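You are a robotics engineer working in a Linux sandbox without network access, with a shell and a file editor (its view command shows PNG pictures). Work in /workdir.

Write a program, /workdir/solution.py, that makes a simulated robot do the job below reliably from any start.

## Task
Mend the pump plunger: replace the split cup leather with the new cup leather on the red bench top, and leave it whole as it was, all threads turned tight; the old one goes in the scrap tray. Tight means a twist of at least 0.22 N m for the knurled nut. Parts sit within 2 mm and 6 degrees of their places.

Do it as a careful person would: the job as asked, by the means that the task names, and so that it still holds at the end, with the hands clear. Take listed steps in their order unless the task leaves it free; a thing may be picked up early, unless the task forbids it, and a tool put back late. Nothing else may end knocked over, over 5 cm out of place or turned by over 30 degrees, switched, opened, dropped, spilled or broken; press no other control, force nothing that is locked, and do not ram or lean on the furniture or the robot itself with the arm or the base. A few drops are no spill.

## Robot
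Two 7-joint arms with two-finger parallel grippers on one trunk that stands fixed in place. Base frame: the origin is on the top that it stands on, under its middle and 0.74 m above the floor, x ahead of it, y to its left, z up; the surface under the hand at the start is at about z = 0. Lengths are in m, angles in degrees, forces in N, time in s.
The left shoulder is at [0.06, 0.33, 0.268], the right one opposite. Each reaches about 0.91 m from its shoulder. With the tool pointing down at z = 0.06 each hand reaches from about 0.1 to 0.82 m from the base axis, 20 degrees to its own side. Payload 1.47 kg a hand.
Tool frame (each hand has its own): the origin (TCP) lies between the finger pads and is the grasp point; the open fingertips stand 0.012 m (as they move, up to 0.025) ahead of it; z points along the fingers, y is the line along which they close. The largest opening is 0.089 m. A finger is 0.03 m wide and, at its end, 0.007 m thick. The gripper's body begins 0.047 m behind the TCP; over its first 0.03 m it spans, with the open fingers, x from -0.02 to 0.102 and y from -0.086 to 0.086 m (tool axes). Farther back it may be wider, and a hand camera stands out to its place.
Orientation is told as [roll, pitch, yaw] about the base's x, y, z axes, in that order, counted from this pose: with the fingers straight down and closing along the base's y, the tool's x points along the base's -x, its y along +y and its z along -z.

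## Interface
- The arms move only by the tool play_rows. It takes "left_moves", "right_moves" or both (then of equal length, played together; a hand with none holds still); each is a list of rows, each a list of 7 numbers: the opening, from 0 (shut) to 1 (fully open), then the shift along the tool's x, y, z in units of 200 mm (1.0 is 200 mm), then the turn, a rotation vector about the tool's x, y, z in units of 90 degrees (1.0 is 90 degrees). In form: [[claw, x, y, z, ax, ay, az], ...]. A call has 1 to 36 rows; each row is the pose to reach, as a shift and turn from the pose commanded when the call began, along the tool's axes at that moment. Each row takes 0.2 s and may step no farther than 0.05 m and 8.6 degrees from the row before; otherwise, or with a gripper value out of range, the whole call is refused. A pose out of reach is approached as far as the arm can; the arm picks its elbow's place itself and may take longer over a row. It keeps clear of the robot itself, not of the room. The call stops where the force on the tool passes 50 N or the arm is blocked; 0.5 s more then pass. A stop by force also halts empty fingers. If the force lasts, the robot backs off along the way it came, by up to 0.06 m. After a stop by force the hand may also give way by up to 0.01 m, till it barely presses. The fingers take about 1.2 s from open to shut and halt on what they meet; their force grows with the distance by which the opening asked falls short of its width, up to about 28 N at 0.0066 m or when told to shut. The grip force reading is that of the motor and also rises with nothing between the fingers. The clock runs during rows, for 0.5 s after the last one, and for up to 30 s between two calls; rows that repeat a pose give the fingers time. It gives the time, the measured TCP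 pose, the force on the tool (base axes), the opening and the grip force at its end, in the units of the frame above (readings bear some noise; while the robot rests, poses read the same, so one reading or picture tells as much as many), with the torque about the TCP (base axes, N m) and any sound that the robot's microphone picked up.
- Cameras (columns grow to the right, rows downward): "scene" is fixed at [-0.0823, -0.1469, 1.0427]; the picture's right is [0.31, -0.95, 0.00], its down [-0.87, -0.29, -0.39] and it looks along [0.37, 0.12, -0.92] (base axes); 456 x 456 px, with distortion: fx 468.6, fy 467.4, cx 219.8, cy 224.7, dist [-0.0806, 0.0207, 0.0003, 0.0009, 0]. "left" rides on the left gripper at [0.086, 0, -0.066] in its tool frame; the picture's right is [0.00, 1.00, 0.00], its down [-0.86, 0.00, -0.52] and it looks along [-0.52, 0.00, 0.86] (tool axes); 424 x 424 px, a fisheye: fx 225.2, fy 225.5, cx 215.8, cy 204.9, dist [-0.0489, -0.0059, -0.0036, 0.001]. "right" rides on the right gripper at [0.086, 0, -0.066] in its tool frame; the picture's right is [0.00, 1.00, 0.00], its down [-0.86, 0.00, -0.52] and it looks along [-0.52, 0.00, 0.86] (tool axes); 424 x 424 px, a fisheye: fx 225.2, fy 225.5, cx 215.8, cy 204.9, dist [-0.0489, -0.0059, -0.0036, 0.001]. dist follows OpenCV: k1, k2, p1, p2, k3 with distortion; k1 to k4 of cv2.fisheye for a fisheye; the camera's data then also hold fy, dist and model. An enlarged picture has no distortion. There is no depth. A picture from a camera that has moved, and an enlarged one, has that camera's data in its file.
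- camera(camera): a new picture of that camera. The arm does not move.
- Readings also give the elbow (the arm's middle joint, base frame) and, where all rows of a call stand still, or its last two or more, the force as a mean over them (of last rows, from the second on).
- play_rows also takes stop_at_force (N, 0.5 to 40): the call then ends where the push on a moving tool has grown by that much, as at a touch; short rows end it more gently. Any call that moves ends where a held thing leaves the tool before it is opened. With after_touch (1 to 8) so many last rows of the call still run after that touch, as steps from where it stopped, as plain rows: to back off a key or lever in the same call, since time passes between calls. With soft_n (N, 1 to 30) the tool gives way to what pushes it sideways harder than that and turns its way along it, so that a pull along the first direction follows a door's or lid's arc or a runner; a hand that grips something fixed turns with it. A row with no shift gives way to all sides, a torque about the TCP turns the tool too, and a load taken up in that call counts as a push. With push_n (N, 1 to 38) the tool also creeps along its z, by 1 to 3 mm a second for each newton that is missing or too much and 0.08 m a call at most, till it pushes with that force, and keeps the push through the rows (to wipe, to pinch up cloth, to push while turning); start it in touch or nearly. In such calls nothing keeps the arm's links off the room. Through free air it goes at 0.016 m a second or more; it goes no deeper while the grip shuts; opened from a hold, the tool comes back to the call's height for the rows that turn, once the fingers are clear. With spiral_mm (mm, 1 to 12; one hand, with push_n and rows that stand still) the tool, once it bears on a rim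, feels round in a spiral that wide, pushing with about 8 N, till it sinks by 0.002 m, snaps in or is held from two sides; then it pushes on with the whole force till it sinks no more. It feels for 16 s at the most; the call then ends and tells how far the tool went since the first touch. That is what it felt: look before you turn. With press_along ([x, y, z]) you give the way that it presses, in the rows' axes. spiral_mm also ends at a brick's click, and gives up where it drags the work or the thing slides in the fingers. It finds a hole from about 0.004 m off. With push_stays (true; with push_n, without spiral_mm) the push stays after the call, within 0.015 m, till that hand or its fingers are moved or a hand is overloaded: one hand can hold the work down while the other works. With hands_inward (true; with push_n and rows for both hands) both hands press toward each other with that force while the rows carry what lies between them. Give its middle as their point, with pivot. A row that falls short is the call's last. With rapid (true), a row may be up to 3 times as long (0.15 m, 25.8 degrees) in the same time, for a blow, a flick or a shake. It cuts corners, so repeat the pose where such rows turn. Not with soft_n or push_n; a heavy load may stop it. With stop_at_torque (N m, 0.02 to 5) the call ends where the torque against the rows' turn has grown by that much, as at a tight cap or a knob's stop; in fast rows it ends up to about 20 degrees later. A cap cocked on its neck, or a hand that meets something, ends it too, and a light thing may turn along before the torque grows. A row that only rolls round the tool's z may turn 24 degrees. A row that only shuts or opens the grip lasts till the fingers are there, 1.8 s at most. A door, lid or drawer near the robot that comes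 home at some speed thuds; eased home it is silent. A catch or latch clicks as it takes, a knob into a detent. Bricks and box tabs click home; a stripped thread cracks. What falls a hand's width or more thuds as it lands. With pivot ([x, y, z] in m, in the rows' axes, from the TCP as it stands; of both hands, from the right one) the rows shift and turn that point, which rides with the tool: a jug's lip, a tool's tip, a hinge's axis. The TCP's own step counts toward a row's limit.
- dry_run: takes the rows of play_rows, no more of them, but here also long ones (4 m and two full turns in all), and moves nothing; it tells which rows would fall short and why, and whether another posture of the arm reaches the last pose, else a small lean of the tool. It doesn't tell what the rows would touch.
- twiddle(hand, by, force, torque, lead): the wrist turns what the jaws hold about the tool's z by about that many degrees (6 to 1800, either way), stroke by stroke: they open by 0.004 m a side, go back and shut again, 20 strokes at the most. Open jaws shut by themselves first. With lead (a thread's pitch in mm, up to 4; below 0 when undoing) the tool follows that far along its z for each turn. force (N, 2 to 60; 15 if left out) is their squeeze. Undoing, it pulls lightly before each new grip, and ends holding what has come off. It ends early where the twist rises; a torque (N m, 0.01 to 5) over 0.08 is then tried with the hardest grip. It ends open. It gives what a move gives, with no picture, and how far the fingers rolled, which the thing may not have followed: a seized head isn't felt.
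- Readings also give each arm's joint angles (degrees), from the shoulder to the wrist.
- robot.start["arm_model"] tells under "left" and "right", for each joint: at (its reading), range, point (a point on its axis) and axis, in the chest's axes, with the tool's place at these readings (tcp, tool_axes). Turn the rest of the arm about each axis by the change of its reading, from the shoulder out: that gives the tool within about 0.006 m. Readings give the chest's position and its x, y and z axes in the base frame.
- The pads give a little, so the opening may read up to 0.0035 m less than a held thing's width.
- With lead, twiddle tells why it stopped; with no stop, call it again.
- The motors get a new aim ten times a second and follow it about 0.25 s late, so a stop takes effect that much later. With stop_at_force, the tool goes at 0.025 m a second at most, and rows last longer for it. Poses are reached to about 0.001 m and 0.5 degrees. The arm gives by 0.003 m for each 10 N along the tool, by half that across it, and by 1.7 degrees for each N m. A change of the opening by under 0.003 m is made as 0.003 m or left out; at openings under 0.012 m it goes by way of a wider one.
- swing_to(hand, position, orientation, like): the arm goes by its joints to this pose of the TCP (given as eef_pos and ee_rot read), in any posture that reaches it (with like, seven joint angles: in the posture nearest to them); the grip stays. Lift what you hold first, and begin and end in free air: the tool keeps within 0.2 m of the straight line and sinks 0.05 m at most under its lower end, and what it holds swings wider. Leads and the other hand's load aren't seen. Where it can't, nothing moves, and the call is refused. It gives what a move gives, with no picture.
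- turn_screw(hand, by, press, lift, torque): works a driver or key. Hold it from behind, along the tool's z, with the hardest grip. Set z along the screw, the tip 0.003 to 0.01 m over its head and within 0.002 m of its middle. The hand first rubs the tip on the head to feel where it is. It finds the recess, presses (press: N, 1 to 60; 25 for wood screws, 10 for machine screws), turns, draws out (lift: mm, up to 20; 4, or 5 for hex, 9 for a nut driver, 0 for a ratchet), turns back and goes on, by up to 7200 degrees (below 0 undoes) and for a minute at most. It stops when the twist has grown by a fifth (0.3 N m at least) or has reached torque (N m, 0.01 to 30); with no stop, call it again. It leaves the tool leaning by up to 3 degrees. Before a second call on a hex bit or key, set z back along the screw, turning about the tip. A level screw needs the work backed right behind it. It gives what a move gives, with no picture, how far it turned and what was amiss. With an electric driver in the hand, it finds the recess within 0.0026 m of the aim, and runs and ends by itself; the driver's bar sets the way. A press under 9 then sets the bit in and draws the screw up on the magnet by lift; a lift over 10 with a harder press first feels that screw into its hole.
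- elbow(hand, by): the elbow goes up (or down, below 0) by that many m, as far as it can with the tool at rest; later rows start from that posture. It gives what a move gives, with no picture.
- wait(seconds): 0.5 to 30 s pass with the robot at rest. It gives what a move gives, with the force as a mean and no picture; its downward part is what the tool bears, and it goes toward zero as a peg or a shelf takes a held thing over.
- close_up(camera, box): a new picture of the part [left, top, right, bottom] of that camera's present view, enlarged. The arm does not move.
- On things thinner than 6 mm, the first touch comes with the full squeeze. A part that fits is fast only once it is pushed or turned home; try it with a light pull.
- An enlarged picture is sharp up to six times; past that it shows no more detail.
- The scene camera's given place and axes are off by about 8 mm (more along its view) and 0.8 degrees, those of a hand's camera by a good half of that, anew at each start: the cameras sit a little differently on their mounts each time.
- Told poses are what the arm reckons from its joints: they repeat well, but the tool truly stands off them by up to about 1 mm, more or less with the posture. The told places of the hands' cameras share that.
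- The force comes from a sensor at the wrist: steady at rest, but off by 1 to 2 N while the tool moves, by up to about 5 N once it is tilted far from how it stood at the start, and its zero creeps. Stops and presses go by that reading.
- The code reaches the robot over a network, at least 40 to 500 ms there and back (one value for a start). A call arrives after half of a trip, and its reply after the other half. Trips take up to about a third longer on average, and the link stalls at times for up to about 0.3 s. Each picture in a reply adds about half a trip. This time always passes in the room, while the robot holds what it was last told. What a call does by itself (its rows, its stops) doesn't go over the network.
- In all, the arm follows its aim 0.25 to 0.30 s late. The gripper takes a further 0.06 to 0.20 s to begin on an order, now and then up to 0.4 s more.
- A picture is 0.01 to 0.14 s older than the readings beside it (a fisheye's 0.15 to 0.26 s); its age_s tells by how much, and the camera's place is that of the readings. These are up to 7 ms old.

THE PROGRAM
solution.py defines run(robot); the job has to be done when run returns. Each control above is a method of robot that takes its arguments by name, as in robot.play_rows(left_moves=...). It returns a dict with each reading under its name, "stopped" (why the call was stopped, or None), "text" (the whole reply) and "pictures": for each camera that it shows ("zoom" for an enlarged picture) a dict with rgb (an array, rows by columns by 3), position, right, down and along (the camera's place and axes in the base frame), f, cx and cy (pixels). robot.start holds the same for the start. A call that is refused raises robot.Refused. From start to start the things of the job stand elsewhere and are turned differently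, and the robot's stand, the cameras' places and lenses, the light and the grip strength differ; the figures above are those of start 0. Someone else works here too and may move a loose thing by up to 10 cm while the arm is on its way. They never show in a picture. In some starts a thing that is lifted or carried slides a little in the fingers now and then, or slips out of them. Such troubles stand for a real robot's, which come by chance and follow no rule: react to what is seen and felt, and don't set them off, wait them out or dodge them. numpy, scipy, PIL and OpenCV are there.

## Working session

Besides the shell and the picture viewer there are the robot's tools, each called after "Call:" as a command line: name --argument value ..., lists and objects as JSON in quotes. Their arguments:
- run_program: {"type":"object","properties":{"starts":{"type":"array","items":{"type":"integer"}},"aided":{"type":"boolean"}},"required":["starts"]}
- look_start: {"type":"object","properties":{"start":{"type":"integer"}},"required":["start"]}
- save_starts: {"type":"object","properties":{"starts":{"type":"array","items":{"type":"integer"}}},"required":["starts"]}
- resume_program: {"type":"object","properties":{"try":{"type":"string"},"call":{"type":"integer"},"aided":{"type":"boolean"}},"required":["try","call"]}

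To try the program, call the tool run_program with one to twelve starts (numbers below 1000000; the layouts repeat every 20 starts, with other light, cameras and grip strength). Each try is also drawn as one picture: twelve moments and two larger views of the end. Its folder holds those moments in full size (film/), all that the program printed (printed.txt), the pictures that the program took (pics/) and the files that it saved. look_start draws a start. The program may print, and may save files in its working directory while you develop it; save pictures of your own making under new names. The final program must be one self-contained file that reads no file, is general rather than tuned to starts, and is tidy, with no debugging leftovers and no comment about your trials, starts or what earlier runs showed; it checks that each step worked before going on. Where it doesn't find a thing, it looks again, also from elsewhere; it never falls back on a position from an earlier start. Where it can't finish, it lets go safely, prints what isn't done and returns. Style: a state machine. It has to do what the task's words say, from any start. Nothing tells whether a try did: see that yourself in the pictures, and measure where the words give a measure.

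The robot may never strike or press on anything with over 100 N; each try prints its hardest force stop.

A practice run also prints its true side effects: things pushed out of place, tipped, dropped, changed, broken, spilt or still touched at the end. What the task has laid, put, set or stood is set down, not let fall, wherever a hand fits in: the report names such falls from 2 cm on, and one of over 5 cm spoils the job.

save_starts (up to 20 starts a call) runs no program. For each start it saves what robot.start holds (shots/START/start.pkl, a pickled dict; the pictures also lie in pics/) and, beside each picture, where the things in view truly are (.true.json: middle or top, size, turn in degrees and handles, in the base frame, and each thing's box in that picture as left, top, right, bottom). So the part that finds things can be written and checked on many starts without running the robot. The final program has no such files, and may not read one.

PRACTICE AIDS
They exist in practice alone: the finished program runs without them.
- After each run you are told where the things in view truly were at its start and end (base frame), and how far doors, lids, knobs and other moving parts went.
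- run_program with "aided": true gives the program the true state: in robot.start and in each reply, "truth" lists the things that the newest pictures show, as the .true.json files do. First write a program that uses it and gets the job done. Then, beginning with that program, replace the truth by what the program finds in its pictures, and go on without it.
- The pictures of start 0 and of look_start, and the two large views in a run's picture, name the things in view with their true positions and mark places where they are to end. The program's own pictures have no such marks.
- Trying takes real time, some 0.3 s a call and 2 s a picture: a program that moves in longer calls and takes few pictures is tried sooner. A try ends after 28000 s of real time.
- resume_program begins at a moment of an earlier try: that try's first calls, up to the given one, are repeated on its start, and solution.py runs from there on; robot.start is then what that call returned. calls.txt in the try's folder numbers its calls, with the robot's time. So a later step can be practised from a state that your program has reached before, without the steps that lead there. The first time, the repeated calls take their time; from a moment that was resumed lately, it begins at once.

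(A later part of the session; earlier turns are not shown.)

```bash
        any(self.look_from(guesses[0][0].middle, other, 0.04) for other in (twist + 80, twist - 80) if abs(other) < 130)
        checked = []
        for lie, first_match in guesses:
            lie, match = fit_loose(arm.close_up([lie.middle], kind.radius + 12 * MM), kind, lie, 8)
            if match > GOOD_MATCH and bench.could_be(kind, lie):
                checked.append((lie, first_match + match))
        if checked:
            self.part.lie = kind.settled(best_of(checked)[0])
            bench.loose.append(self.part)
        return bool(checked)

    def look_again(self):
        """Measures the loose part from close by, and which way up it is. False if it is not there."""
        part, kind = self.part, self.part.kind
        view = self.arm.close_up([part.lie.middle], kind.radius + 12 * MM)
        fit = fit_level if part.flat_on_bench else fit_loose
        lie, match = best_of(fit(view, kind, lie, 12) for lie in (part.lie, part.lie.turned_over()))
        if match > GOOD_MATCH:
            part.lie = kind.settled(lie)
        return match > GOOD_MATCH

    def measure_on_rod(self, rise, depth):
        """Looks for the part so far over its seat, give or take the depth in mm: its rise and the match."""
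        arm, part = self.use(self.worker), self.part
        over = self.over_rod(0.17 if arm.pose.place[2] < 0.19 else OVER_PLUNGER)
        self.travel(replace(over, yaw=arm.pose.yaw) if distance(arm.pose.place, over.place) < 0.01 else over, rest=2)
        expected = part.kind.standing(self.bench.rod, part.seat + rise)
        view = arm.close_up([expected.middle], part.kind.radius + 8 * MM)
        lie, match = fit_level(view, part.kind, expected, 3, depth)
        return lie.middle[2] - part.kind.height / 2 - part.seat, match

    def is_seated(self):
        """Whether the part lies on the stack; the nut, on the end of its thread."""
        expected = THREAD_LENGTH if self.part.kind is NUT else 0
        rise, match = self.measure_on_rod(expected, 3)
        return match > GOOD_MATCH and abs(rise - expected) < 2.5 * MM

    def measure_held(self):
        """Finds where the part sits in the fingers. False if it is not held squarely."""
        arm, kind = self.arm, self.part.kind
        tool = Pose(arm.place(), *arm.read("ee_rot")[::-1])
        expected = arm.in_hand.carried_to(tool)
        lie, match = fit_held(arm.close_up([expected.middle], kind.radius + 8 * MM), kind, expected)
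        if match > GOOD_MATCH:
            arm.in_hand = lie.seen_from(tool)
        return match > GOOD_MATCH and lie.tilt < 2.5

    # ------------------------------------------------------------ at the rod

    def roomy_yaw(self):
        """A yaw, near the wrist's middle, from which it can make its strokes clear of the fixtures."""
        arm, rod = self.arm, self.bench.rod

        def room(twist):
            strokes = [Pose(np.r_[rod, 0.145], arm.yaw_at(rod, twist + turn))
                       for turn in range(-STROKE - 30, STROKE + 1, 10)]
            return min(room_at(strokes, hand_shape(0.06), self.bench.fixtures(arm)).min(), 0.025)

        return arm.yaw_at(rod, max((0, 20, -20, 40, -40, 60, -60), key=room))

    def over_rod(self, height, twist=0):
        return Pose(np.r_[self.bench.rod, height], self.rod_yaw + twist)

    def bore_at(self, height):
        """The pose at which the held part is in line with the rod, its bore beginning at this height."""
        held, kind = self.arm.in_hand, self.part.kind
        bore = held.middle + held.axis * (kind.bore_foot - kind.height / 2)
        return self.over_rod(height, STROKE if kind is NUT else 0).shifted(-bore)

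    def on_rod(self):
        """Whether the rod is in the bore of the held part."""
        entry = self.bore_at(ROD_TOP).place
        return distance(self.arm.pose.place, entry) < 0.015 and self.arm.pose.place[2] < entry[2]

    def draw_off(self):
        """Lifts the held part until it is about to leave the rod."""
        arm = self.arm
        if self.on_rod() and not arm.go(arm.pose.at_height(self.bore_at(ROD_TOP).place[2]), stop_at_force=15):
            raise Blocked(f"the {self.part.kind.name} binds on the rod")
        return State.SCRAP if self.part is self.split and arm is self.scrapper else State.PARK

    def slide_down(self, nudge):
        """Lowers the held part, slowly where it may touch. True if it got to its seat."""
        arm, part = self.arm, self.part
        entry = self.bore_at(ROD_TOP)
        top, seat = entry.place[2], self.bore_at(part.seat + part.kind.bore_foot).place[2]
        path = [replace(entry, place=entry.place + nudge).at_height(arm.pose.place[2])]
        for height, step in ((top + 2 * MM, 3), (top - 4 * MM, 1), (seat + 2 * MM, 2), (seat - 2 * MM, 1)):
            height = max(height, LOWEST_OVER_ROD)
            if height < path[-1].place[2]:
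                path += path[-1].path_to(path[-1].at_height(height), step * MM, 8)
        arm.follow(path, stop_at_force=4)
        return arm.pose.place[2] < max(seat, LOWEST_OVER_ROD) + 3 * MM

    def nut_grip(self):
        return self.part.seat + self.nut_rise + self.part.rod_grip

    def come_to_nut(self, twist):
        arm = self.arm
        if distance(arm.pose.place, self.bench.rod) > 3 * MM or arm.pose.place[2] > self.nut_grip() + 5 * MM:
            arm.open(self.part.width + WIDE)
            self.travel(self.over_rod(0.18, twist))
            if not arm.go(self.over_rod(self.nut_grip(), twist), stop_at_force=8):
                raise Blocked("the fingers do not pass the nut")

    def grip_nut(self, twist):
        """Takes a new hold of the nut."""
        arm, nut = self.arm, self.part
        grip = self.over_rod(self.nut_grip(), twist)
        arm.go(replace(grip, yaw=arm.pose.yaw))
        if abs(grip.yaw - arm.pose.yaw) > 1:
            arm.roll(grip.yaw - arm.pose.yaw)
        arm.trim()
        if not arm.shut_on(nut.width):
            raise Blocked("the nut is not between the fingers")
        arm.in_hand = NUT.standing(self.bench.rod, nut.seat + self.nut_rise).seen_from(grip)

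    def stroke_left(self):
        return self.arm.pose.yaw - self.rod_yaw + STROKE

    def turn_nut(self, pace, torque):
        """Turns the held nut down its thread to the end of the stroke. False if the torque ended that."""
        arm, begin, angle = self.arm, self.arm.pose, -self.stroke_left()
        if pace > 8:
            arm.go(begin.raised(PITCH * angle / 720))
            free = arm.roll(angle, stop_at_torque=torque)
        else:
            nut, count = begin.shifted(arm.in_hand.middle), int(np.ceil(abs(angle) / pace))
            free = arm.follow([nut.raised(PITCH * turn / 360, turn).shifted(-arm.in_hand.middle)
                               for turn in np.linspace(0, angle, count + 1)[1:]], stop_at_torque=torque)
        self.nut_rise = max(self.nut_rise + PITCH * (arm.pose.yaw - begin.yaw) / 360, 0)
        return free

    def thread_holds(self):
        """Tries the held nut with a light pull."""
        return not self.arm.go(self.arm.pose.raised(6 * MM), step=MM, stop_at_force=6)

    def wrench(self):
        """Turns the seated nut on by small steps. True once it has stood the twist."""
        arm, twists, stood = self.arm, [0, 0], 0
        while self.stroke_left() > -30 and len(twists) < 40 and stood < TIGHT:
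            arm.roll(-2, rest=3)
            twists.append(arm.read("moment")[2])
            stood = max(stood, np.mean(twists[-3:]))
        return stood > 0.8 * TIGHT

    # ------------------------------------------------------------ on the bench

    def choose_grip(self):
        """Brings out an arm that can grip the part, and gives the pose; None if neither can."""
        part = self.part
        first = self.scrapper if part is self.split else self.worker
        for arm in (first, self.other(first)):
            grips = self.bench.grips(arm, part, part.width + NARROW, self.misses)
            if grips:
                self.use(arm).open(part.width + NARROW)
                stance = self.first_in_reach(grips[:10] + grips[10::8][:20])
                if stance is not None:
                    return stance
        return None

    def set_down(self, stance, spare):
        """Lowers the held part until it touches, and lets go. False if it meets something too early."""
        arm, part = self.arm, self.part
        self.travel(stance.raised(HOVER))
        near = stance.raised(SLIDE)
        arm.follow(arm.pose.path_to(near, 4 * MM, 8) + near.path_to(stance.raised(-5 * MM), 1.5 * MM, 8), stop_at_force=4)
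        down = arm.pose.place[2] < near.place[2] + MM
        if down:
            arm.open(part.width + spare)
            lie = arm.in_hand.carried_to(stance)
            floor = TRAY_FLOOR if self.bench.in_tray(lie) else 0
            part.lie = Lie(part.kind.standing(lie.middle, floor).middle, np.sign(lie.axis[2]) * UP)
        arm.go(stance.raised(HOVER))
        return down

    # ------------------------------------------------------------ getting about

    def can_get_to(self, pose, hover=HOVER):
        corners = self.bench.route(self.arm, self.part, pose.raised(hover))
        return corners is not None and self.arm.can_follow([*corners, pose])

    def first_in_reach(self, poses):
        return next(filter(self.can_get_to, poses), None)

    def travel(self, goal, rest=0):
        arm, corners = self.arm, self.bench.route(self.arm, self.part, goal)
        if corners is None:
            raise Blocked("there is no clear way")
        path = [arm.pose]
        for corner in corners:
            if np.linalg.norm(corner.place - path[-1].place) > 0.1 * MM or not np.allclose(corner.axes, path[-1].axes):
                path += [*path[-1].path_to(corner, 0.03, 8), corner]
        arm.follow(path[1:] + [goal] * max(rest - 1, len(path) == 1))
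        arm.keep_elbow_up()
        arm.trim()

    def back_out(self):
        """Lets go, and lifts the hand over the height of the plunger."""
        arm = self.arm
        if self.part is not None:
            arm.open(max(arm.opening, self.part.width + NARROW))
        if arm.pose.place[2] < OVER_PLUNGER:
            arm.go(arm.pose.at_height(OVER_PLUNGER), stop_at_force=20)

    def other(self, arm):
        return next(other for other in self.arms if other is not arm)

    def fold(self, arm):
        """Puts an arm out of the other's way, and not toward the room behind the bench."""
        if not arm.pose.roll:
            arm.go(arm.pose.at_height(max(HIGH, arm.pose.place[2])))
        outward, reach = (0, 0.2) if arm.side * self.bench.back > 20 else (40, 0.25)
        place = np.r_[arm.shoulder + reach * direction(arm.side * outward), 0.44]
        arm.swing(Pose(place, arm.yaw_at(place, arm.side * 120)))

    def use(self, arm):
        if arm is not self.arm:
            self.fold(self.arm)
            self.arm = arm
            arm.swing(ready(arm, HIGH))
        return arm

    # ------------------------------------------------------------ giving up

    def let_go(self):
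        """Sets down what the hand holds, where it can, and lifts the hand clear."""
        arm = self.arm
        try:
            if arm is not None:
                if arm.holding and self.part not in self.bench.stack:
                    arm.go(arm.pose.at_height(0.01), step=3 * MM, stop_at_force=4)
                self.back_out()
        except (Dropped, Blocked, self.robot.Refused):
            print("The hand could not be taken clear.")

    def undone(self):
        steps = (("the split leather is not in the tray", self.scrapped),
                 ("the plunger is not put together with the new leather", self.goal and self.bench.stack == self.goal),
                 ("the nut is not known to be tight", self.tight))
        return [text for text, done in steps if not done] or ["the last look at the plunger"]


def lookout(arm, x, y):
    """A pose from which the camera overlooks the bench."""
    return Pose(np.array([x, arm.side * y, HIGH]), 0 if arm.side > 0 else 360)


def ready(arm, height=0.3):
    """An easy pose, well over the bench."""
    place = np.array([0.25, arm.side * 0.14, height])
    return Pose(place, arm.yaw_at(place, 0))


def run(robot):
    Mender(robot).run()
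E
python - <<'E'
s=open('/workdir/src/b_arm.py').read()
s=s.replace('''    return np.min([solid.gap(points) for solid in solids], axis=0)
''','''    return np.min([solid.gap(points) for solid in solids], axis=0)


def room_at(poses, shape, solids):
    """For each pose, how far the shape that the tool carries is from the nearest solid."""
    return clearance(solids, np.array([pose.place + shape @ pose.axes.T for pose in poses])).min(1)
''')
open('/workdir/src/b_arm.py','w').write(s)
s=open('/workdir/src/a_vision.py').read()
s=s.replace('''    lies = []
    for _, lie in sorted(found, key=lambda entry: -entry[0]):
        if len(lies) < count and all(np.linalg.norm(lie.middle - other.middle) > 0.035 or lie.axis @ other.axis < 0.93
                                     for other in lies):
            lies.append(lie)
    return lies
''','''    return [lie for lie, _ in unlike(found, count)]
''')
s=s.replace("found.append((scores.max(), Lie(view.position + away * ray, turn.apply(axis))))","found.append((Lie(view.position + away * ray, turn.apply(axis)), scores.max()))")
s=s.replace('''def sweep(view''','''def best_of(fits):
    """Of pairs of a lie and its match, the one that matches best."""
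    return max(fits, key=lambda fit: fit[1])


def unlike(fits, count):
    """Of pairs of a lie and its match, the best few that differ from each other."""
    kept = []
    for lie, match in sorted(fits, key=lambda fit: -fit[1]):
        if len(kept) < count and all(np.linalg.norm(lie.middle - other.middle) > 0.025 or lie.axis @ other.axis < 0.93
                                     for other, _ in kept):
            kept.append((lie, match))
    return kept


def sweep(view''')
open('/workdir/src/a_vision.py','w').write(s)
s=open('/workdir/devtail.py').read()
s=s.replace('''        out=f(view,kind,foot,*a,**k); _w('    FIT',name,kind.name,np.round(out[0],2).tolist(),'exp',np.round(np.asarray(foot)*1e3,1).tolist(),'match',round(out[1],2))
        _FITS.append((_M[0].robot.n,name,kind.name,out[0],out[1],view.position.copy(),view.axes.copy(),view.tool_axes,view.tcp)); return out''','''        out=f(view,kind,foot,*a,**k)
        if out[1]>0.4 or name!='fit_loose': _w('    FIT',name[4:],kind.name,np.round(out[0].middle*1e3,1).tolist(),'t',round(np.degrees(np.arccos(out[0].axis[2]))),'az',round(bearing(out[0].axis)),'exp',np.round(foot.middle*1e3,1).tolist(),'m',round(out[1],2))
        _FITS.append((_M[0].robot.n,name,kind.name,out[0].numbers,out[1],view.position.copy(),view.axes.copy(),view.tool_axes,view.tcp,view.bench_hue,view.n)); return out''')
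s=s.replace("_cal=calibrate\n","""_vo=Arm.view_of
def _v(self,p):
    v=_vo(self,p); v.n=self.robot.n; return v
Arm.view_of=_v
_cal=calibrate
""")
s=s.replace("np.round(o[1],2),round","np.round(o[1]*1e3,2),round")
s=s.replace("(Part,Kind,Pose,Arm,View,State)","(Part,Kind,Pose,Arm,View,State,Lie,Bench)")
s=s.replace("if 'time' not in r: _w('  ',s.n,name,kw); return r","if 'time' not in r: _w('  ',s.n,name); return r")
s=s.replace("r['text'][:150].replace('\\n',' ')","r['text'][:110].replace('\\n',' ')")
s=s.replace("c=[t for t in r['truth'] if t['name']==m.part.kind.name]","c=[t for t in r['truth'] if t['name']==m.part.kind.name and (t['name']!='cup leather' or True)]")
open('/workdir/devtail.py','w').write(s)
E
cd /workdir && ./build.sh && python -c "import prog" && python -m pyflakes prog.py; awk 'length>120' prog.py
```

```text
    return fit_part(view, kind, lie, (30, 30, 0.2 + depth, 0.2, 0.2, 0.2), (((1, 0, 0), steps), ((0, 1, 0), steps), sight))
        self.take_pose(Pose(self.place(), rough_yaw + wrap(yaw - rough_yaw), *(lean * (abs(lean) > 4) for lean in leans)))
        free = clearance([*self.fixtures(arm)[:2], *self.fixtures(arm)[-2:], *self.lying()], points * (1, 1, 0)) > 5 * MM
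        return sorted(spots, key=lambda spot: distance(spot, self.rod) + sum(arm.awkwardness(spot) for arm in set(arms)))
        arm.follow(arm.pose.path_to(near, 4 * MM, 8) + near.path_to(stance.raised(-5 * MM), 1.5 * MM, 8), stop_at_force=4)
```

```bash
cd /workdir; ls; wc -l src/*.py; cat build.sh
```

```text
__pycache__
build.sh
col0.py
dev.py
devtail.py
geo.py
hooks
lg.sh
mont.py
ortho0.py
pics
prof.py
prog.py
rp.py
runs
shots
slides.py
solution.py
src
src_v1
start0
surv0.py
surv1.py
t_cal.py
t_cal2.py
t_cam.py
t_fit.py
t_held.py
t_survey.py
tmp
  460 src/a_vision.py
  271 src/b_arm.py
  845 src/c_job.py
 1576 total
#!/bin/bash
# ./build.sh [final | resume RUN CALL [hook.py]]
cd /workdir; cat src/a_vision.py src/b_arm.py src/c_job.py > prog.py
if [ "$1" = final ]; then cp prog.py solution.py; else cat prog.py devtail.py > solution.py; fi
if [ "$1" = resume ]; then python - <<PY >> solution.py
import pickle,zlib,base64
S=pickle.loads(zlib.decompress(open('runs/$2/states.pkl','rb').read()))
print('_RESUME=',base64.b64encode(zlib.compress(S[$3])))
PY
[ -n "$4" ] && cat $4 >> solution.py; fi
if [ "$1" = hook ]; then cat $2 >> solution.py; fi
python -c "import ast;ast.parse(open('solution.py').read())"; python -m pyflakes prog.py 2>/dev/null
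```

```bash
cd /workdir; cat src/a_vision.py
```

```text
"""Mends the pump plunger: the split cup leather is exchanged for the new one.

The nut is undone and the parts above the split leather are parked on the bench.
The split leather goes into the scrap tray, the stack is rebuilt round the new
leather and the nut is turned tight. Everything is found with the hand cameras.
Lengths are in m and angles in degrees, unless a name or comment says otherwise.
"""
from dataclasses import dataclass, replace
from enum import Enum, auto
from functools import cached_property
from itertools import product

import cv2
import numpy as np
from scipy.fft import fft2, ifft2
from scipy.ndimage import map_coordinates
from scipy.optimize import least_squares
from scipy.spatial import Delaunay
from scipy.spatial.transform import Rotation

MM = 0.001
UP = np.array([0.0, 0.0, 1.0])


# ---------------------------------------------------------------- the things

@dataclass(frozen=True)
class Lie:
    """How a round part lies: its middle, and its axis from foot to top."""
    middle: np.ndarray
    axis: np.ndarray

    @property
    def tilt(self):
        """How far it is from level, whichever way up."""
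        return np.degrees(np.arccos(min(abs(self.axis[2]), 1)))

    @property
    def numbers(self):
        """Six numbers for fitting, in which a step of 1 is a mm or about a degree."""
        return np.r_[self.middle / MM, np.degrees(self.axis)]

    @staticmethod
    def of(numbers):
        return Lie(numbers[:3] * MM, unit(numbers[3:]))

    def turned_over(self):
        return Lie(self.middle, -self.axis)

    def seen_from(self, pose):
        """The same in the tool frame."""
        return Lie((self.middle - pose.place) @ pose.axes, self.axis @ pose.axes)

    def carried_to(self, pose):
        """From the tool frame back to the base frame."""
        return Lie(pose.place + pose.axes @ self.middle, pose.axes @ self.axis)


@dataclass(frozen=True)
class Kind:
    """A round part. An edge is its radius and height over the foot, in mm, and the arc of it that shows."""
    name: str
    radius: float
    height: float
    hue: tuple              # log(R/G) and log(G/B), less those of the bench
    top_edges: tuple
    under_edges: tuple      # none, if it is the same either way up
    bore_foot: float = 0.0  # where its bore begins, over its foot

    def standing(self, place, foot=0.0):
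        return Lie(np.r_[place[:2], foot + self.height / 2], UP)

    def settled(self, lie):
        """The same lie, but flat on the bench if it is about so; top up where that makes no difference."""
        if lie.axis[2] < 0 and not self.under_edges:
            lie = lie.turned_over()
        if lie.tilt < 6 and abs(lie.middle[2] - self.height / 2) < 4 * MM:
            return Lie(self.standing(lie.middle).middle, np.sign(lie.axis[2]) * UP)
        return lie

    def half_height(self, axis):
        """From its middle down to its lowest point."""
        return self.height / 2 * abs(axis[2]) + self.radius * np.hypot(*axis[:2])

    def edges(self, view, lie):
        """The edges that show in this view, with their heights counted from the middle."""
        half = self.height / 2 / MM
        if lie.axis @ (view.position - lie.middle) > 0:
            return [(radius, height - half, arc) for radius, height, arc in self.top_edges]
        if self.under_edges:
            return [(radius, height - half, arc) for radius, height, arc in self.under_edges]
        return [(radius, half - height, arc) for radius, height, arc in self.top_edges]


LEATHER = Kind("cup leather", 27 * MM, 16 * MM, (0.18, 0.16),
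               ((12.4, 16, "all"), (26.2, 15, "far"), (27, 0, "near"), (12.4, 13, "back")),
               ((27.3, 0, "all"), (25, 0, "near"), (23.4, 2, "back"), (13, 13, "near"), (13, 16, "back"),
                (27, 14.5, "near")), 13 * MM)
SPLIT = replace(LEATHER, name="split cup leather", hue=(-0.10, -0.22))
SPACER = Kind("brass spacer", 22.5 * MM, 26 * MM, (0.04, 0.47),
              ((12.4, 26, "all"), (21, 26, "near"), (21.7, 25.3, "far"), (22.5, 0, "near")),
              ((13.7, 0, "all"), (12.4, 1.2, "back"), (22.5, 0, "all"), (22.5, 24.5, "near")))
FOLLOWER = Kind("iron follower", 25 * MM, 15 * MM, (-0.25, -0.30),
                ((12.4, 15, "all"), (16.5, 15, "near"), (25, 9, "sides"), (25, 9, "near"), (25, 0, "near")),
                ((13.7, 0, "all"), (12.4, 1.2, "back"), (25, 0, "all"), (25, 9, "near")))
WASHER = Kind("fibre washer", 21.5 * MM, 4 * MM, (0.55, -0.15),
              ((12.4, 4, "all"), (21.5, 4, "far"), (21.5, 0, "near"), (12.4, 0, "back")), ())
NUT = Kind("knurled nut", 20 * MM, 16 * MM, (0.04, 0.47), ((12.2, 16, "all"), (19, 16, "all")),
           ((13.4, 0, "all"), (12.4, 1.2, "back"), (17, 0, "all"), (19.3, 3, "near")))

# Angles round a part, counted from the side that faces the camera.
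ARCS = {"all": np.arange(0, 360, 6), "near": np.arange(-60, 61, 4), "far": np.arange(108, 253, 4),
        "back": np.arange(144, 217, 6), "sides": np.r_[70:131:6, 230:291:6]}

ROD_RADIUS, ROD_TOP, NUT_TOP = 0.011, 0.130, 0.137
TRAY_SIZE, TRAY_HEIGHT, TRAY_FLOOR = (0.13, 0.10), 0.028, 0.004
LEAFLET_WIDTH, LEAFLET_DEPTH, LEAFLET_HEIGHT, LEAFLET_LEAN = 0.42, 0.2, 0.27, 0.5


def direction(angle):
    return np.array([np.cos(np.radians(angle)), np.sin(np.radians(angle))])


def bearing(vector):
    return np.degrees(np.arctan2(vector[1], vector[0]))


def wrap(angle):
    return (angle + 180) % 360 - 180


def distance(a, b):
    """Between two places, as seen from above."""
    return float(np.hypot(a[0] - b[0], a[1] - b[1]))


def unit(vectors):
    return vectors / np.linalg.norm(vectors, axis=-1, keepdims=True)


# ---------------------------------------------------------------- pictures

CAMERA_PLACE = np.array([0.086, 0.0, -0.066])


class View:
    """A picture of a hand camera; mount corrects the camera's place on the tool."""

    def __init__(self, picture, tcp, tool_axes, mount, bench_hue=None):
        self.picture, self.tcp, self.tool_axes = picture, tcp, tool_axes
        self.remount(mount)
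        self.bench_hue = bench_hue
        if bench_hue is None:
            bench = self.colours(Plan((0.25, 0), (0.17, 0.4), 8 * MM).points(0))
            self.bench_hue = np.nanmedian(-np.diff(bench), axis=(0, 1))

    def remount(self, mount):
        told, tool = self.picture, self.tool_axes
        turn = tool @ Rotation.from_rotvec(mount[3:], degrees=True).as_matrix() @ tool.T
        self.position = self.tcp + tool @ (CAMERA_PLACE + mount[:3] * MM)
        self.axes = np.array([told["right"], told["down"], told["along"]]) @ turn.T

    def project(self, points):
        lens = self.picture
        x, y, z = np.moveaxis((points - self.position) @ self.axes.T, -1, 0)
        if lens.get("model") == "fisheye":
            off_axis = np.hypot(x, y) + 1e-9
            angle = np.minimum(np.arctan2(off_axis, z), 1.3)
            scale = angle * np.polyval([*lens["dist"][::-1], 1], angle ** 2) / off_axis
        else:
            scale = 1 / np.maximum(z, 1e-3)
        return np.stack([lens["cx"] + lens["f"] * x * scale,
                         lens["cy"] + lens.get("fy", lens["f"]) * y * scale], -1)

    def colours(self, points):
        """The logarithm of the colour at these places; NaN where the picture has none."""
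        image = cv2.GaussianBlur(self.picture["rgb"].astype(np.float32), (0, 0), 0.6)
        image[image.max(-1) < 8] = np.nan
        pixels = self.project(points).astype(np.float32)
        return np.log(4 + cv2.remap(image, pixels, None, cv2.INTER_LINEAR, borderValue=(np.nan,) * 3))

    def hues(self, points):
        """log(R/G) and log(G/B) at these places, less those of the bench; 0 where unseen."""
        return np.nan_to_num(-np.diff(self.colours(points)) - self.bench_hue)

    def rays(self, pixels):
        """For an enlarged picture: the lines of sight of these pixels."""
        lens = self.picture
        slopes = (pixels - (lens["cx"], lens["cy"])) / (lens["f"], lens.get("fy", lens["f"]))
        return unit(slopes @ self.axes[:2] + self.axes[2])


class Plan:
    """A grid over the bench: rows run along x, columns along y."""

    def __init__(self, centre, half_size, cell):
        self.cell = cell
        self.xy = np.stack(np.meshgrid(*[np.arange(c - h, c + h, cell) for c, h in zip(centre, half_size)],
                                       indexing="ij"), -1)

    def points(self, height):
        return np.dstack([self.xy, np.full(self.xy.shape[:2], height)])

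    def offsets(self, reach):
        """The x and y of each cell of a filter kernel."""
        steps = np.arange(-int(reach / self.cell), int(reach / self.cell) + 1) * self.cell
        return np.meshgrid(steps, steps, indexing="ij")

    def peak(self, scores):
        index = np.unravel_index(np.argmax(scores), scores.shape)
        return float(scores[index]), self.xy[index]


def mean_over(values, region):
    """For each cell, the mean of the values under a kernel-shaped region round it."""
    return cv2.filter2D(np.float32(values), -1, np.float32(region / region.sum()), borderType=cv2.BORDER_CONSTANT)


def edge_field(image, blur):
    """For each pixel the doubled direction of its edge, as a complex number of size up to 1."""
    down, right = np.gradient(cv2.GaussianBlur(np.float32(image), (0, 0), blur), axis=(0, 1))
    energy = (right ** 2 + down ** 2).sum(-1)
    return ((right + 1j * down) ** 2).sum(-1) / (energy + 5 * np.median(energy[energy > 0]))


# ---------------------------------------------------------------- finding things in wide pictures

def likeness(hues, kind):
    """How like the colour of such a part these hues are, from 0 to 1."""
    hue = np.array(kind.hue)
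    along = hues @ hue / (hue @ hue)
    across = np.linalg.norm(hues - along[..., None] * hue, axis=-1) / np.linalg.norm(hue)
    return np.clip(1.5 * along, 0, 1) * np.clip(1.5 - 2 * across / np.maximum(along, 0.3), 0, 1)


def ring_scores(view, plan, kind, foot):
    """How much each cell looks like the middle of such a part, by its colour and its round edges."""
    points = plan.points(foot + kind.height)
    x, y = plan.offsets(kind.radius + 16 * MM)
    radius = np.hypot(x, y)
    alike = likeness(view.hues(points), kind)
    face = mean_over(alike, (radius > 13 * MM) & (radius < kind.radius - 2 * MM))
    around = mean_over(alike, (radius > kind.radius + 6 * MM) & (radius < kind.radius + 16 * MM))
    field = edge_field(np.nan_to_num(view.colours(points)), 0.8)
    outward = np.exp(2j * np.arctan2(x, y))
    rims = sum(np.exp(-0.5 * ((radius - rim) / plan.cell) ** 2) for rim in (12 * MM, kind.radius - MM))
    kernel = outward * rims / rims.sum()
    roundness = sum(cv2.filter2D(np.float32(part(field)), -1, np.float32(part(kernel)))
                    for part in (np.real, np.imag))
    return np.clip(face - 0.6 * around, 0, 1) * np.clip(roundness, 0, 1)


def best_rectangle(plan, values, size, yaws, open_back=False):
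    """The rectangle that best covers the high values and nothing more: score, middle and yaw."""
    margin = 0.025
    x, y = plan.offsets(np.hypot(*size) / 2 + 1.5 * margin)
    found = []
    for yaw in yaws:
        cos, sin = direction(yaw)
        u, v = x * cos + y * sin, y * cos - x * sin
        outside = np.maximum(abs(u) - size[0] / 2, abs(v) - size[1] / 2)
        border = (outside > 0) & (outside < margin) & ((u < 0) | (not open_back))
        found.append((*plan.peak(mean_over(values, outside <= 0) - mean_over(values, border)), yaw))
    return max(found, key=lambda rectangle: rectangle[0])


def find_plunger(views):
    plan = Plan((0.3, 0), (0.27, 0.45), 1.5 * MM)
    blurred = [cv2.dilate(ring_scores(view, plan, NUT, NUT_TOP - NUT.height), np.ones((5, 5))) for view in views]
    score, place = plan.peak(cv2.GaussianBlur(np.mean(np.sqrt(blurred), axis=0), (0, 0), 2))
    return place if score > 0.25 else None


def find_tray(views, near=(0.3, 0), within=(0.35, 0.6)):
    """The tray's middle and the bearing of its long side."""
    plan = Plan(near, within, 3 * MM)
    hues = [view.hues(plan.points(0.7 * TRAY_HEIGHT)) for view in views]
    red = np.mean([np.clip((hue[..., 0] - 0.5 * hue[..., 1] - 0.1) / 0.15, 0, 1) for hue in hues], axis=0)
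    score, place, yaw = best_rectangle(plan, red, TRAY_SIZE, range(0, 180, 3))
    return (place, yaw) if score > 0.6 else None


def find_leaflet(views, back):
    """The middle of the leaflet's foot and the bearing, roughly that of back, in which it leans."""
    plan, strip = Plan((0.47, 0), (0.31, 0.65), 5 * MM), 0.04
    paper = np.min([np.clip(-view.hues(plan.points(0))[..., 0] / 0.06 - 0.3, 0, 1) for view in views], axis=0)
    paper = cv2.morphologyEx(np.float32(paper), cv2.MORPH_CLOSE, np.ones((21, 21)))
    score, place, yaw = best_rectangle(plan, paper, (strip, LEAFLET_WIDTH), back + np.arange(-40, 41, 2), True)
    return (place - direction(yaw) * strip / 2, yaw) if score > 0.3 else None


def loose_candidates(view, kind, allowed, count=3):
    """The likeliest places of such a part on the bench, where allowed(points) holds."""
    plan = Plan((0.27, 0), (0.4, 0.62), 2 * MM)
    scores = ring_scores(view, plan, kind, 0) * allowed(plan.points(kind.height))
    places = []
    for _ in range(count):
        score, place = plan.peak(scores)
        if score > 0.05:
            places.append(place)
        scores[np.linalg.norm(plan.xy - place, axis=-1) < 0.03] = 0
    return places


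# ---------------------------------------------------------------- measuring parts in close-ups
# Here a pose is the six numbers of a Lie.

def outline(view, edges, pose):
    """The pixels of a part's edges and their normals, for one pose or an array of poses."""
    radius, height, angle = np.concatenate(
        [np.broadcast_arrays(r * MM, h * MM, np.radians(ARCS[arc])) for r, h, arc in edges], axis=1)[..., None]
    middle, axis = pose[..., None, :3] * MM, unit(pose[..., None, 3:])
    side = unit(np.cross(axis, view.position - middle))
    front = np.cross(side, axis)
    points = middle + height * axis + radius * (np.cos(angle) * front + np.sin(angle) * side)
    pixels = view.project(points)
    tangents = unit(view.project(points + 1e-4 * (np.cos(angle) * side - np.sin(angle) * front)) - pixels)
    return pixels, tangents[..., ::-1] * (1, -1)


def edge_match(view, edges, poses, blur):
    """How well the picture's edges follow the outline, from 0 to 1, for each pose."""
    field = np.pad(edge_field(np.sqrt(view.picture["rgb"], dtype=np.float32), blur), 1)
    pixels, normals = outline(view, edges, poses)
    columns, rows = np.moveaxis(np.clip(np.rint(pixels).astype(int) + 1, 0, len(field) - 1), -1, 0)
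    return (field[rows, columns] * (normals[..., 0] - 1j * normals[..., 1]) ** 2).real.mean(-1)


def nearest_edges(view, edges, pose, reach):
    """For each pixel of the outline: the strongest edge across it, its normal and its weight."""
    image = cv2.GaussianBlur(np.sqrt(view.picture["rgb"], dtype=np.float32), (0, 0), 1.0)
    pixels, normals = outline(view, edges, pose)
    steps = np.arange(-reach - 1, reach + 1.01, 0.2)
    lines = (pixels[:, None, None] + steps[:, None, None] * normals[:, None, None]
             + np.arange(-3, 4, 1.5)[:, None] * (normals[:, ::-1] * (1, -1))[:, None, None])
    profile = np.stack([map_coordinates(image[..., k], [lines[..., 1], lines[..., 0]], order=1, mode="nearest")
                        for k in range(3)], -1).mean(2)
    strength = np.linalg.norm(profile[:, 6:] - profile[:, :-6], axis=-1)
    steps = steps[3:-3]
    peaks = (strength >= np.roll(strength, 1, 1)) & (strength >= np.roll(strength, -1, 1))
    peaks[:, [0, -1]] = False
    rating = peaks * np.sqrt(strength) * np.exp(-0.5 * (steps / reach) ** 2)
    best = rating.argmax(1)
    inside = ((pixels > 4) & (pixels < len(image) - 4)).all(1)
    weight = inside * np.clip(rating.max(1) / 0.6, 0, 1)
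    return pixels + steps[best, None] * normals, normals, weight


def edge_errors(view, edges, pose, seen):
    pixels, normals, weight = seen
    return weight * ((outline(view, edges, pose)[0] - pixels) * normals).sum(1)


def soften(errors, scale):
    """Errors reshaped so that their squares count for little far beyond the scale."""
    return np.sign(errors) * scale * np.sqrt(np.log1p((errors / scale) ** 2))


def fit_part(view, kind, lie, spread, shifts=(), tilts=()):
    """Measures a part that lies about so. Gives its lie and how well that matches the picture.

    Each of the shifts and tilts is a direction and the steps along it that are tried first."""
    edges, expected = kind.edges(view, lie), lie.numbers
    changes = [[step * np.r_[way, 0, 0, 0] for step in steps] for way, steps in shifts]
    changes += [[step * np.r_[0, 0, 0, way] for step in steps] for way, steps in tilts]
    candidates = expected + np.array(list(product(*changes))).sum(1)
    pose = candidates[np.argmax(edge_match(view, edges, candidates, 2.0))]
    for reach in (5, 3, 2):
        seen = nearest_edges(view, edges, pose, reach)
        pose = least_squares(
            lambda p: np.r_[soften(edge_errors(view, edges, p, seen), reach / 4), (p - expected) / spread],
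            pose, max_nfev=12).x
    return Lie.of(pose), float(edge_match(view, edges, pose, 1.2))


def fit_level(view, kind, lie, within, depth=0):
    """Measures a level part, known to so many mm sideways and along the line of sight."""
    steps = np.arange(-within, within + 0.1)
    sight = (unit(lie.middle - view.position), np.linspace(-depth, depth, 5 if depth else 1))
    return fit_part(view, kind, lie, (30, 30, 0.2 + depth, 0.2, 0.2, 0.2), (((1, 0, 0), steps), ((0, 1, 0), steps), sight))


def fit_loose(view, kind, lie, within):
    """Measures a part whose place is known to so many mm, and its tilt roughly."""
    steps, sight = np.arange(-within, within + 0.1), unit(lie.middle - view.position)
    across = unit(np.cross(sight, lie.axis))
    return fit_part(view, kind, lie, (20, 20, 20, 10, 10, 10),
                    ((across, steps), (np.cross(sight, across), steps), (sight, (-6, 0, 6))),
                    ((across, (-6, 0, 6)), (np.cross(across, lie.axis), (-6, 0, 6))))


def fit_held(view, kind, lie):
    """Measures the part in the fingers, which may have slid or turned between them."""
    outward, closing, ahead = view.tool_axes.T
    return fit_part(view, kind, lie, (5, 5, 5, 2, 2, 2),
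                    ((outward, range(-8, 9)), (closing, (-1, 0, 1)), (ahead, range(-11, 12))),
                    ((outward, range(-12, 13, 4)),))


def best_of(fits):
    """Of pairs of a lie and its match, the one that matches best."""
    return max(fits, key=lambda fit: fit[1])


def unlike(fits, count):
    """Of pairs of a lie and its match, the best few that differ from each other."""
    kept = []
    for lie, match in sorted(fits, key=lambda fit: -fit[1]):
        if len(kept) < count and all(np.linalg.norm(lie.middle - other.middle) > 0.025 or lie.axis @ other.axis < 0.93
                                     for other, _ in kept):
            kept.append((lie, match))
    return kept


def sweep(view, kind, places, count=6):
    """The likeliest lies of a part anywhere in a close-up, at any tilt and as far off as one of the places."""
    image = np.sqrt(view.picture["rgb"], dtype=np.float32)[::2, ::2] / 2
    image += np.sqrt(view.picture["rgb"], dtype=np.float32)[1::2, 1::2] / 2
    size, padded = len(image), len(image) + 44
    spectrum = fft2(np.complex64(edge_field(image, 1.0)), (padded, padded))
    rays = view.rays(2 * np.stack(np.meshgrid(np.arange(size), np.arange(size)), -1) + 0.5)
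    alike = np.float32(likeness(view.hues(view.position + rays), kind))
    ups = np.linspace(-1, 1, 420)
    axes = np.c_[np.sqrt(1 - ups ** 2)[:, None] * direction(137.5 * np.arange(len(ups))).T, ups]
    found = []
    for place in places:
        away = np.linalg.norm(place - view.position)
        sight = (place - view.position) / away
        colour = cv2.GaussianBlur(alike, (0, 0), 0.3 * kind.radius / away * view.picture["f"])
        weight = np.clip(0.4 + 2 * colour, 0, 1)
        for axis in axes[(axes @ sight < -0.3) | (axes @ sight > (0.3 if kind.under_edges else 1))]:
            lie = Lie(place, axis)
            pixels, normals = outline(view, kind.edges(view, lie), lie.numbers)
            columns, rows = np.rint((pixels - view.project(place)) / 2).astype(int).T % padded
            template = np.zeros((padded, padded), np.complex64)
            np.add.at(template, (rows, columns), (normals[:, 0] + 1j * normals[:, 1]) ** 2 / len(rows))
            scores = weight * ifft2(spectrum * fft2(template).conj()).real[:size, :size]
            ray = rays[np.unravel_index(scores.argmax(), scores.shape)]
            turn = Rotation.from_rotvec(np.cross(sight, ray))
            found.append((Lie(view.position + away * ray, turn.apply(axis)), scores.max()))
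    return [lie for lie, _ in unlike(found, count)]


def calibrate(views, lies):
    """From close-ups of the nut: the camera's mount, the nut's place and the typical error in pixels."""
    spread = np.array([4, 4, 4, 0.5, 0.5, 0.5])
    unknowns = np.r_[np.zeros(6), np.mean([lie.numbers[:2] for lie in lies], axis=0)]
    edges = NUT.edges(views[0], lies[0])

    def errors(values):
        pose = NUT.standing(values[6:] * MM, NUT_TOP - NUT.height).numbers
        for view in views:
            view.remount(values[:6])
        return np.concatenate([edge_errors(view, edges, pose, found) for view, found in zip(views, seen)])

    seen = [nearest_edges(view, edges, lie.numbers, 2) for view, lie in zip(views, lies)]
    for scale in (100, 3, 1):
        unknowns = least_squares(lambda values: np.r_[0.3 * soften(errors(values), scale), values[:6] / spread],
                                 unknowns, max_nfev=15).x
    return unknowns[:6], unknowns[6:] * MM, float(np.median(abs(errors(unknowns))))
```

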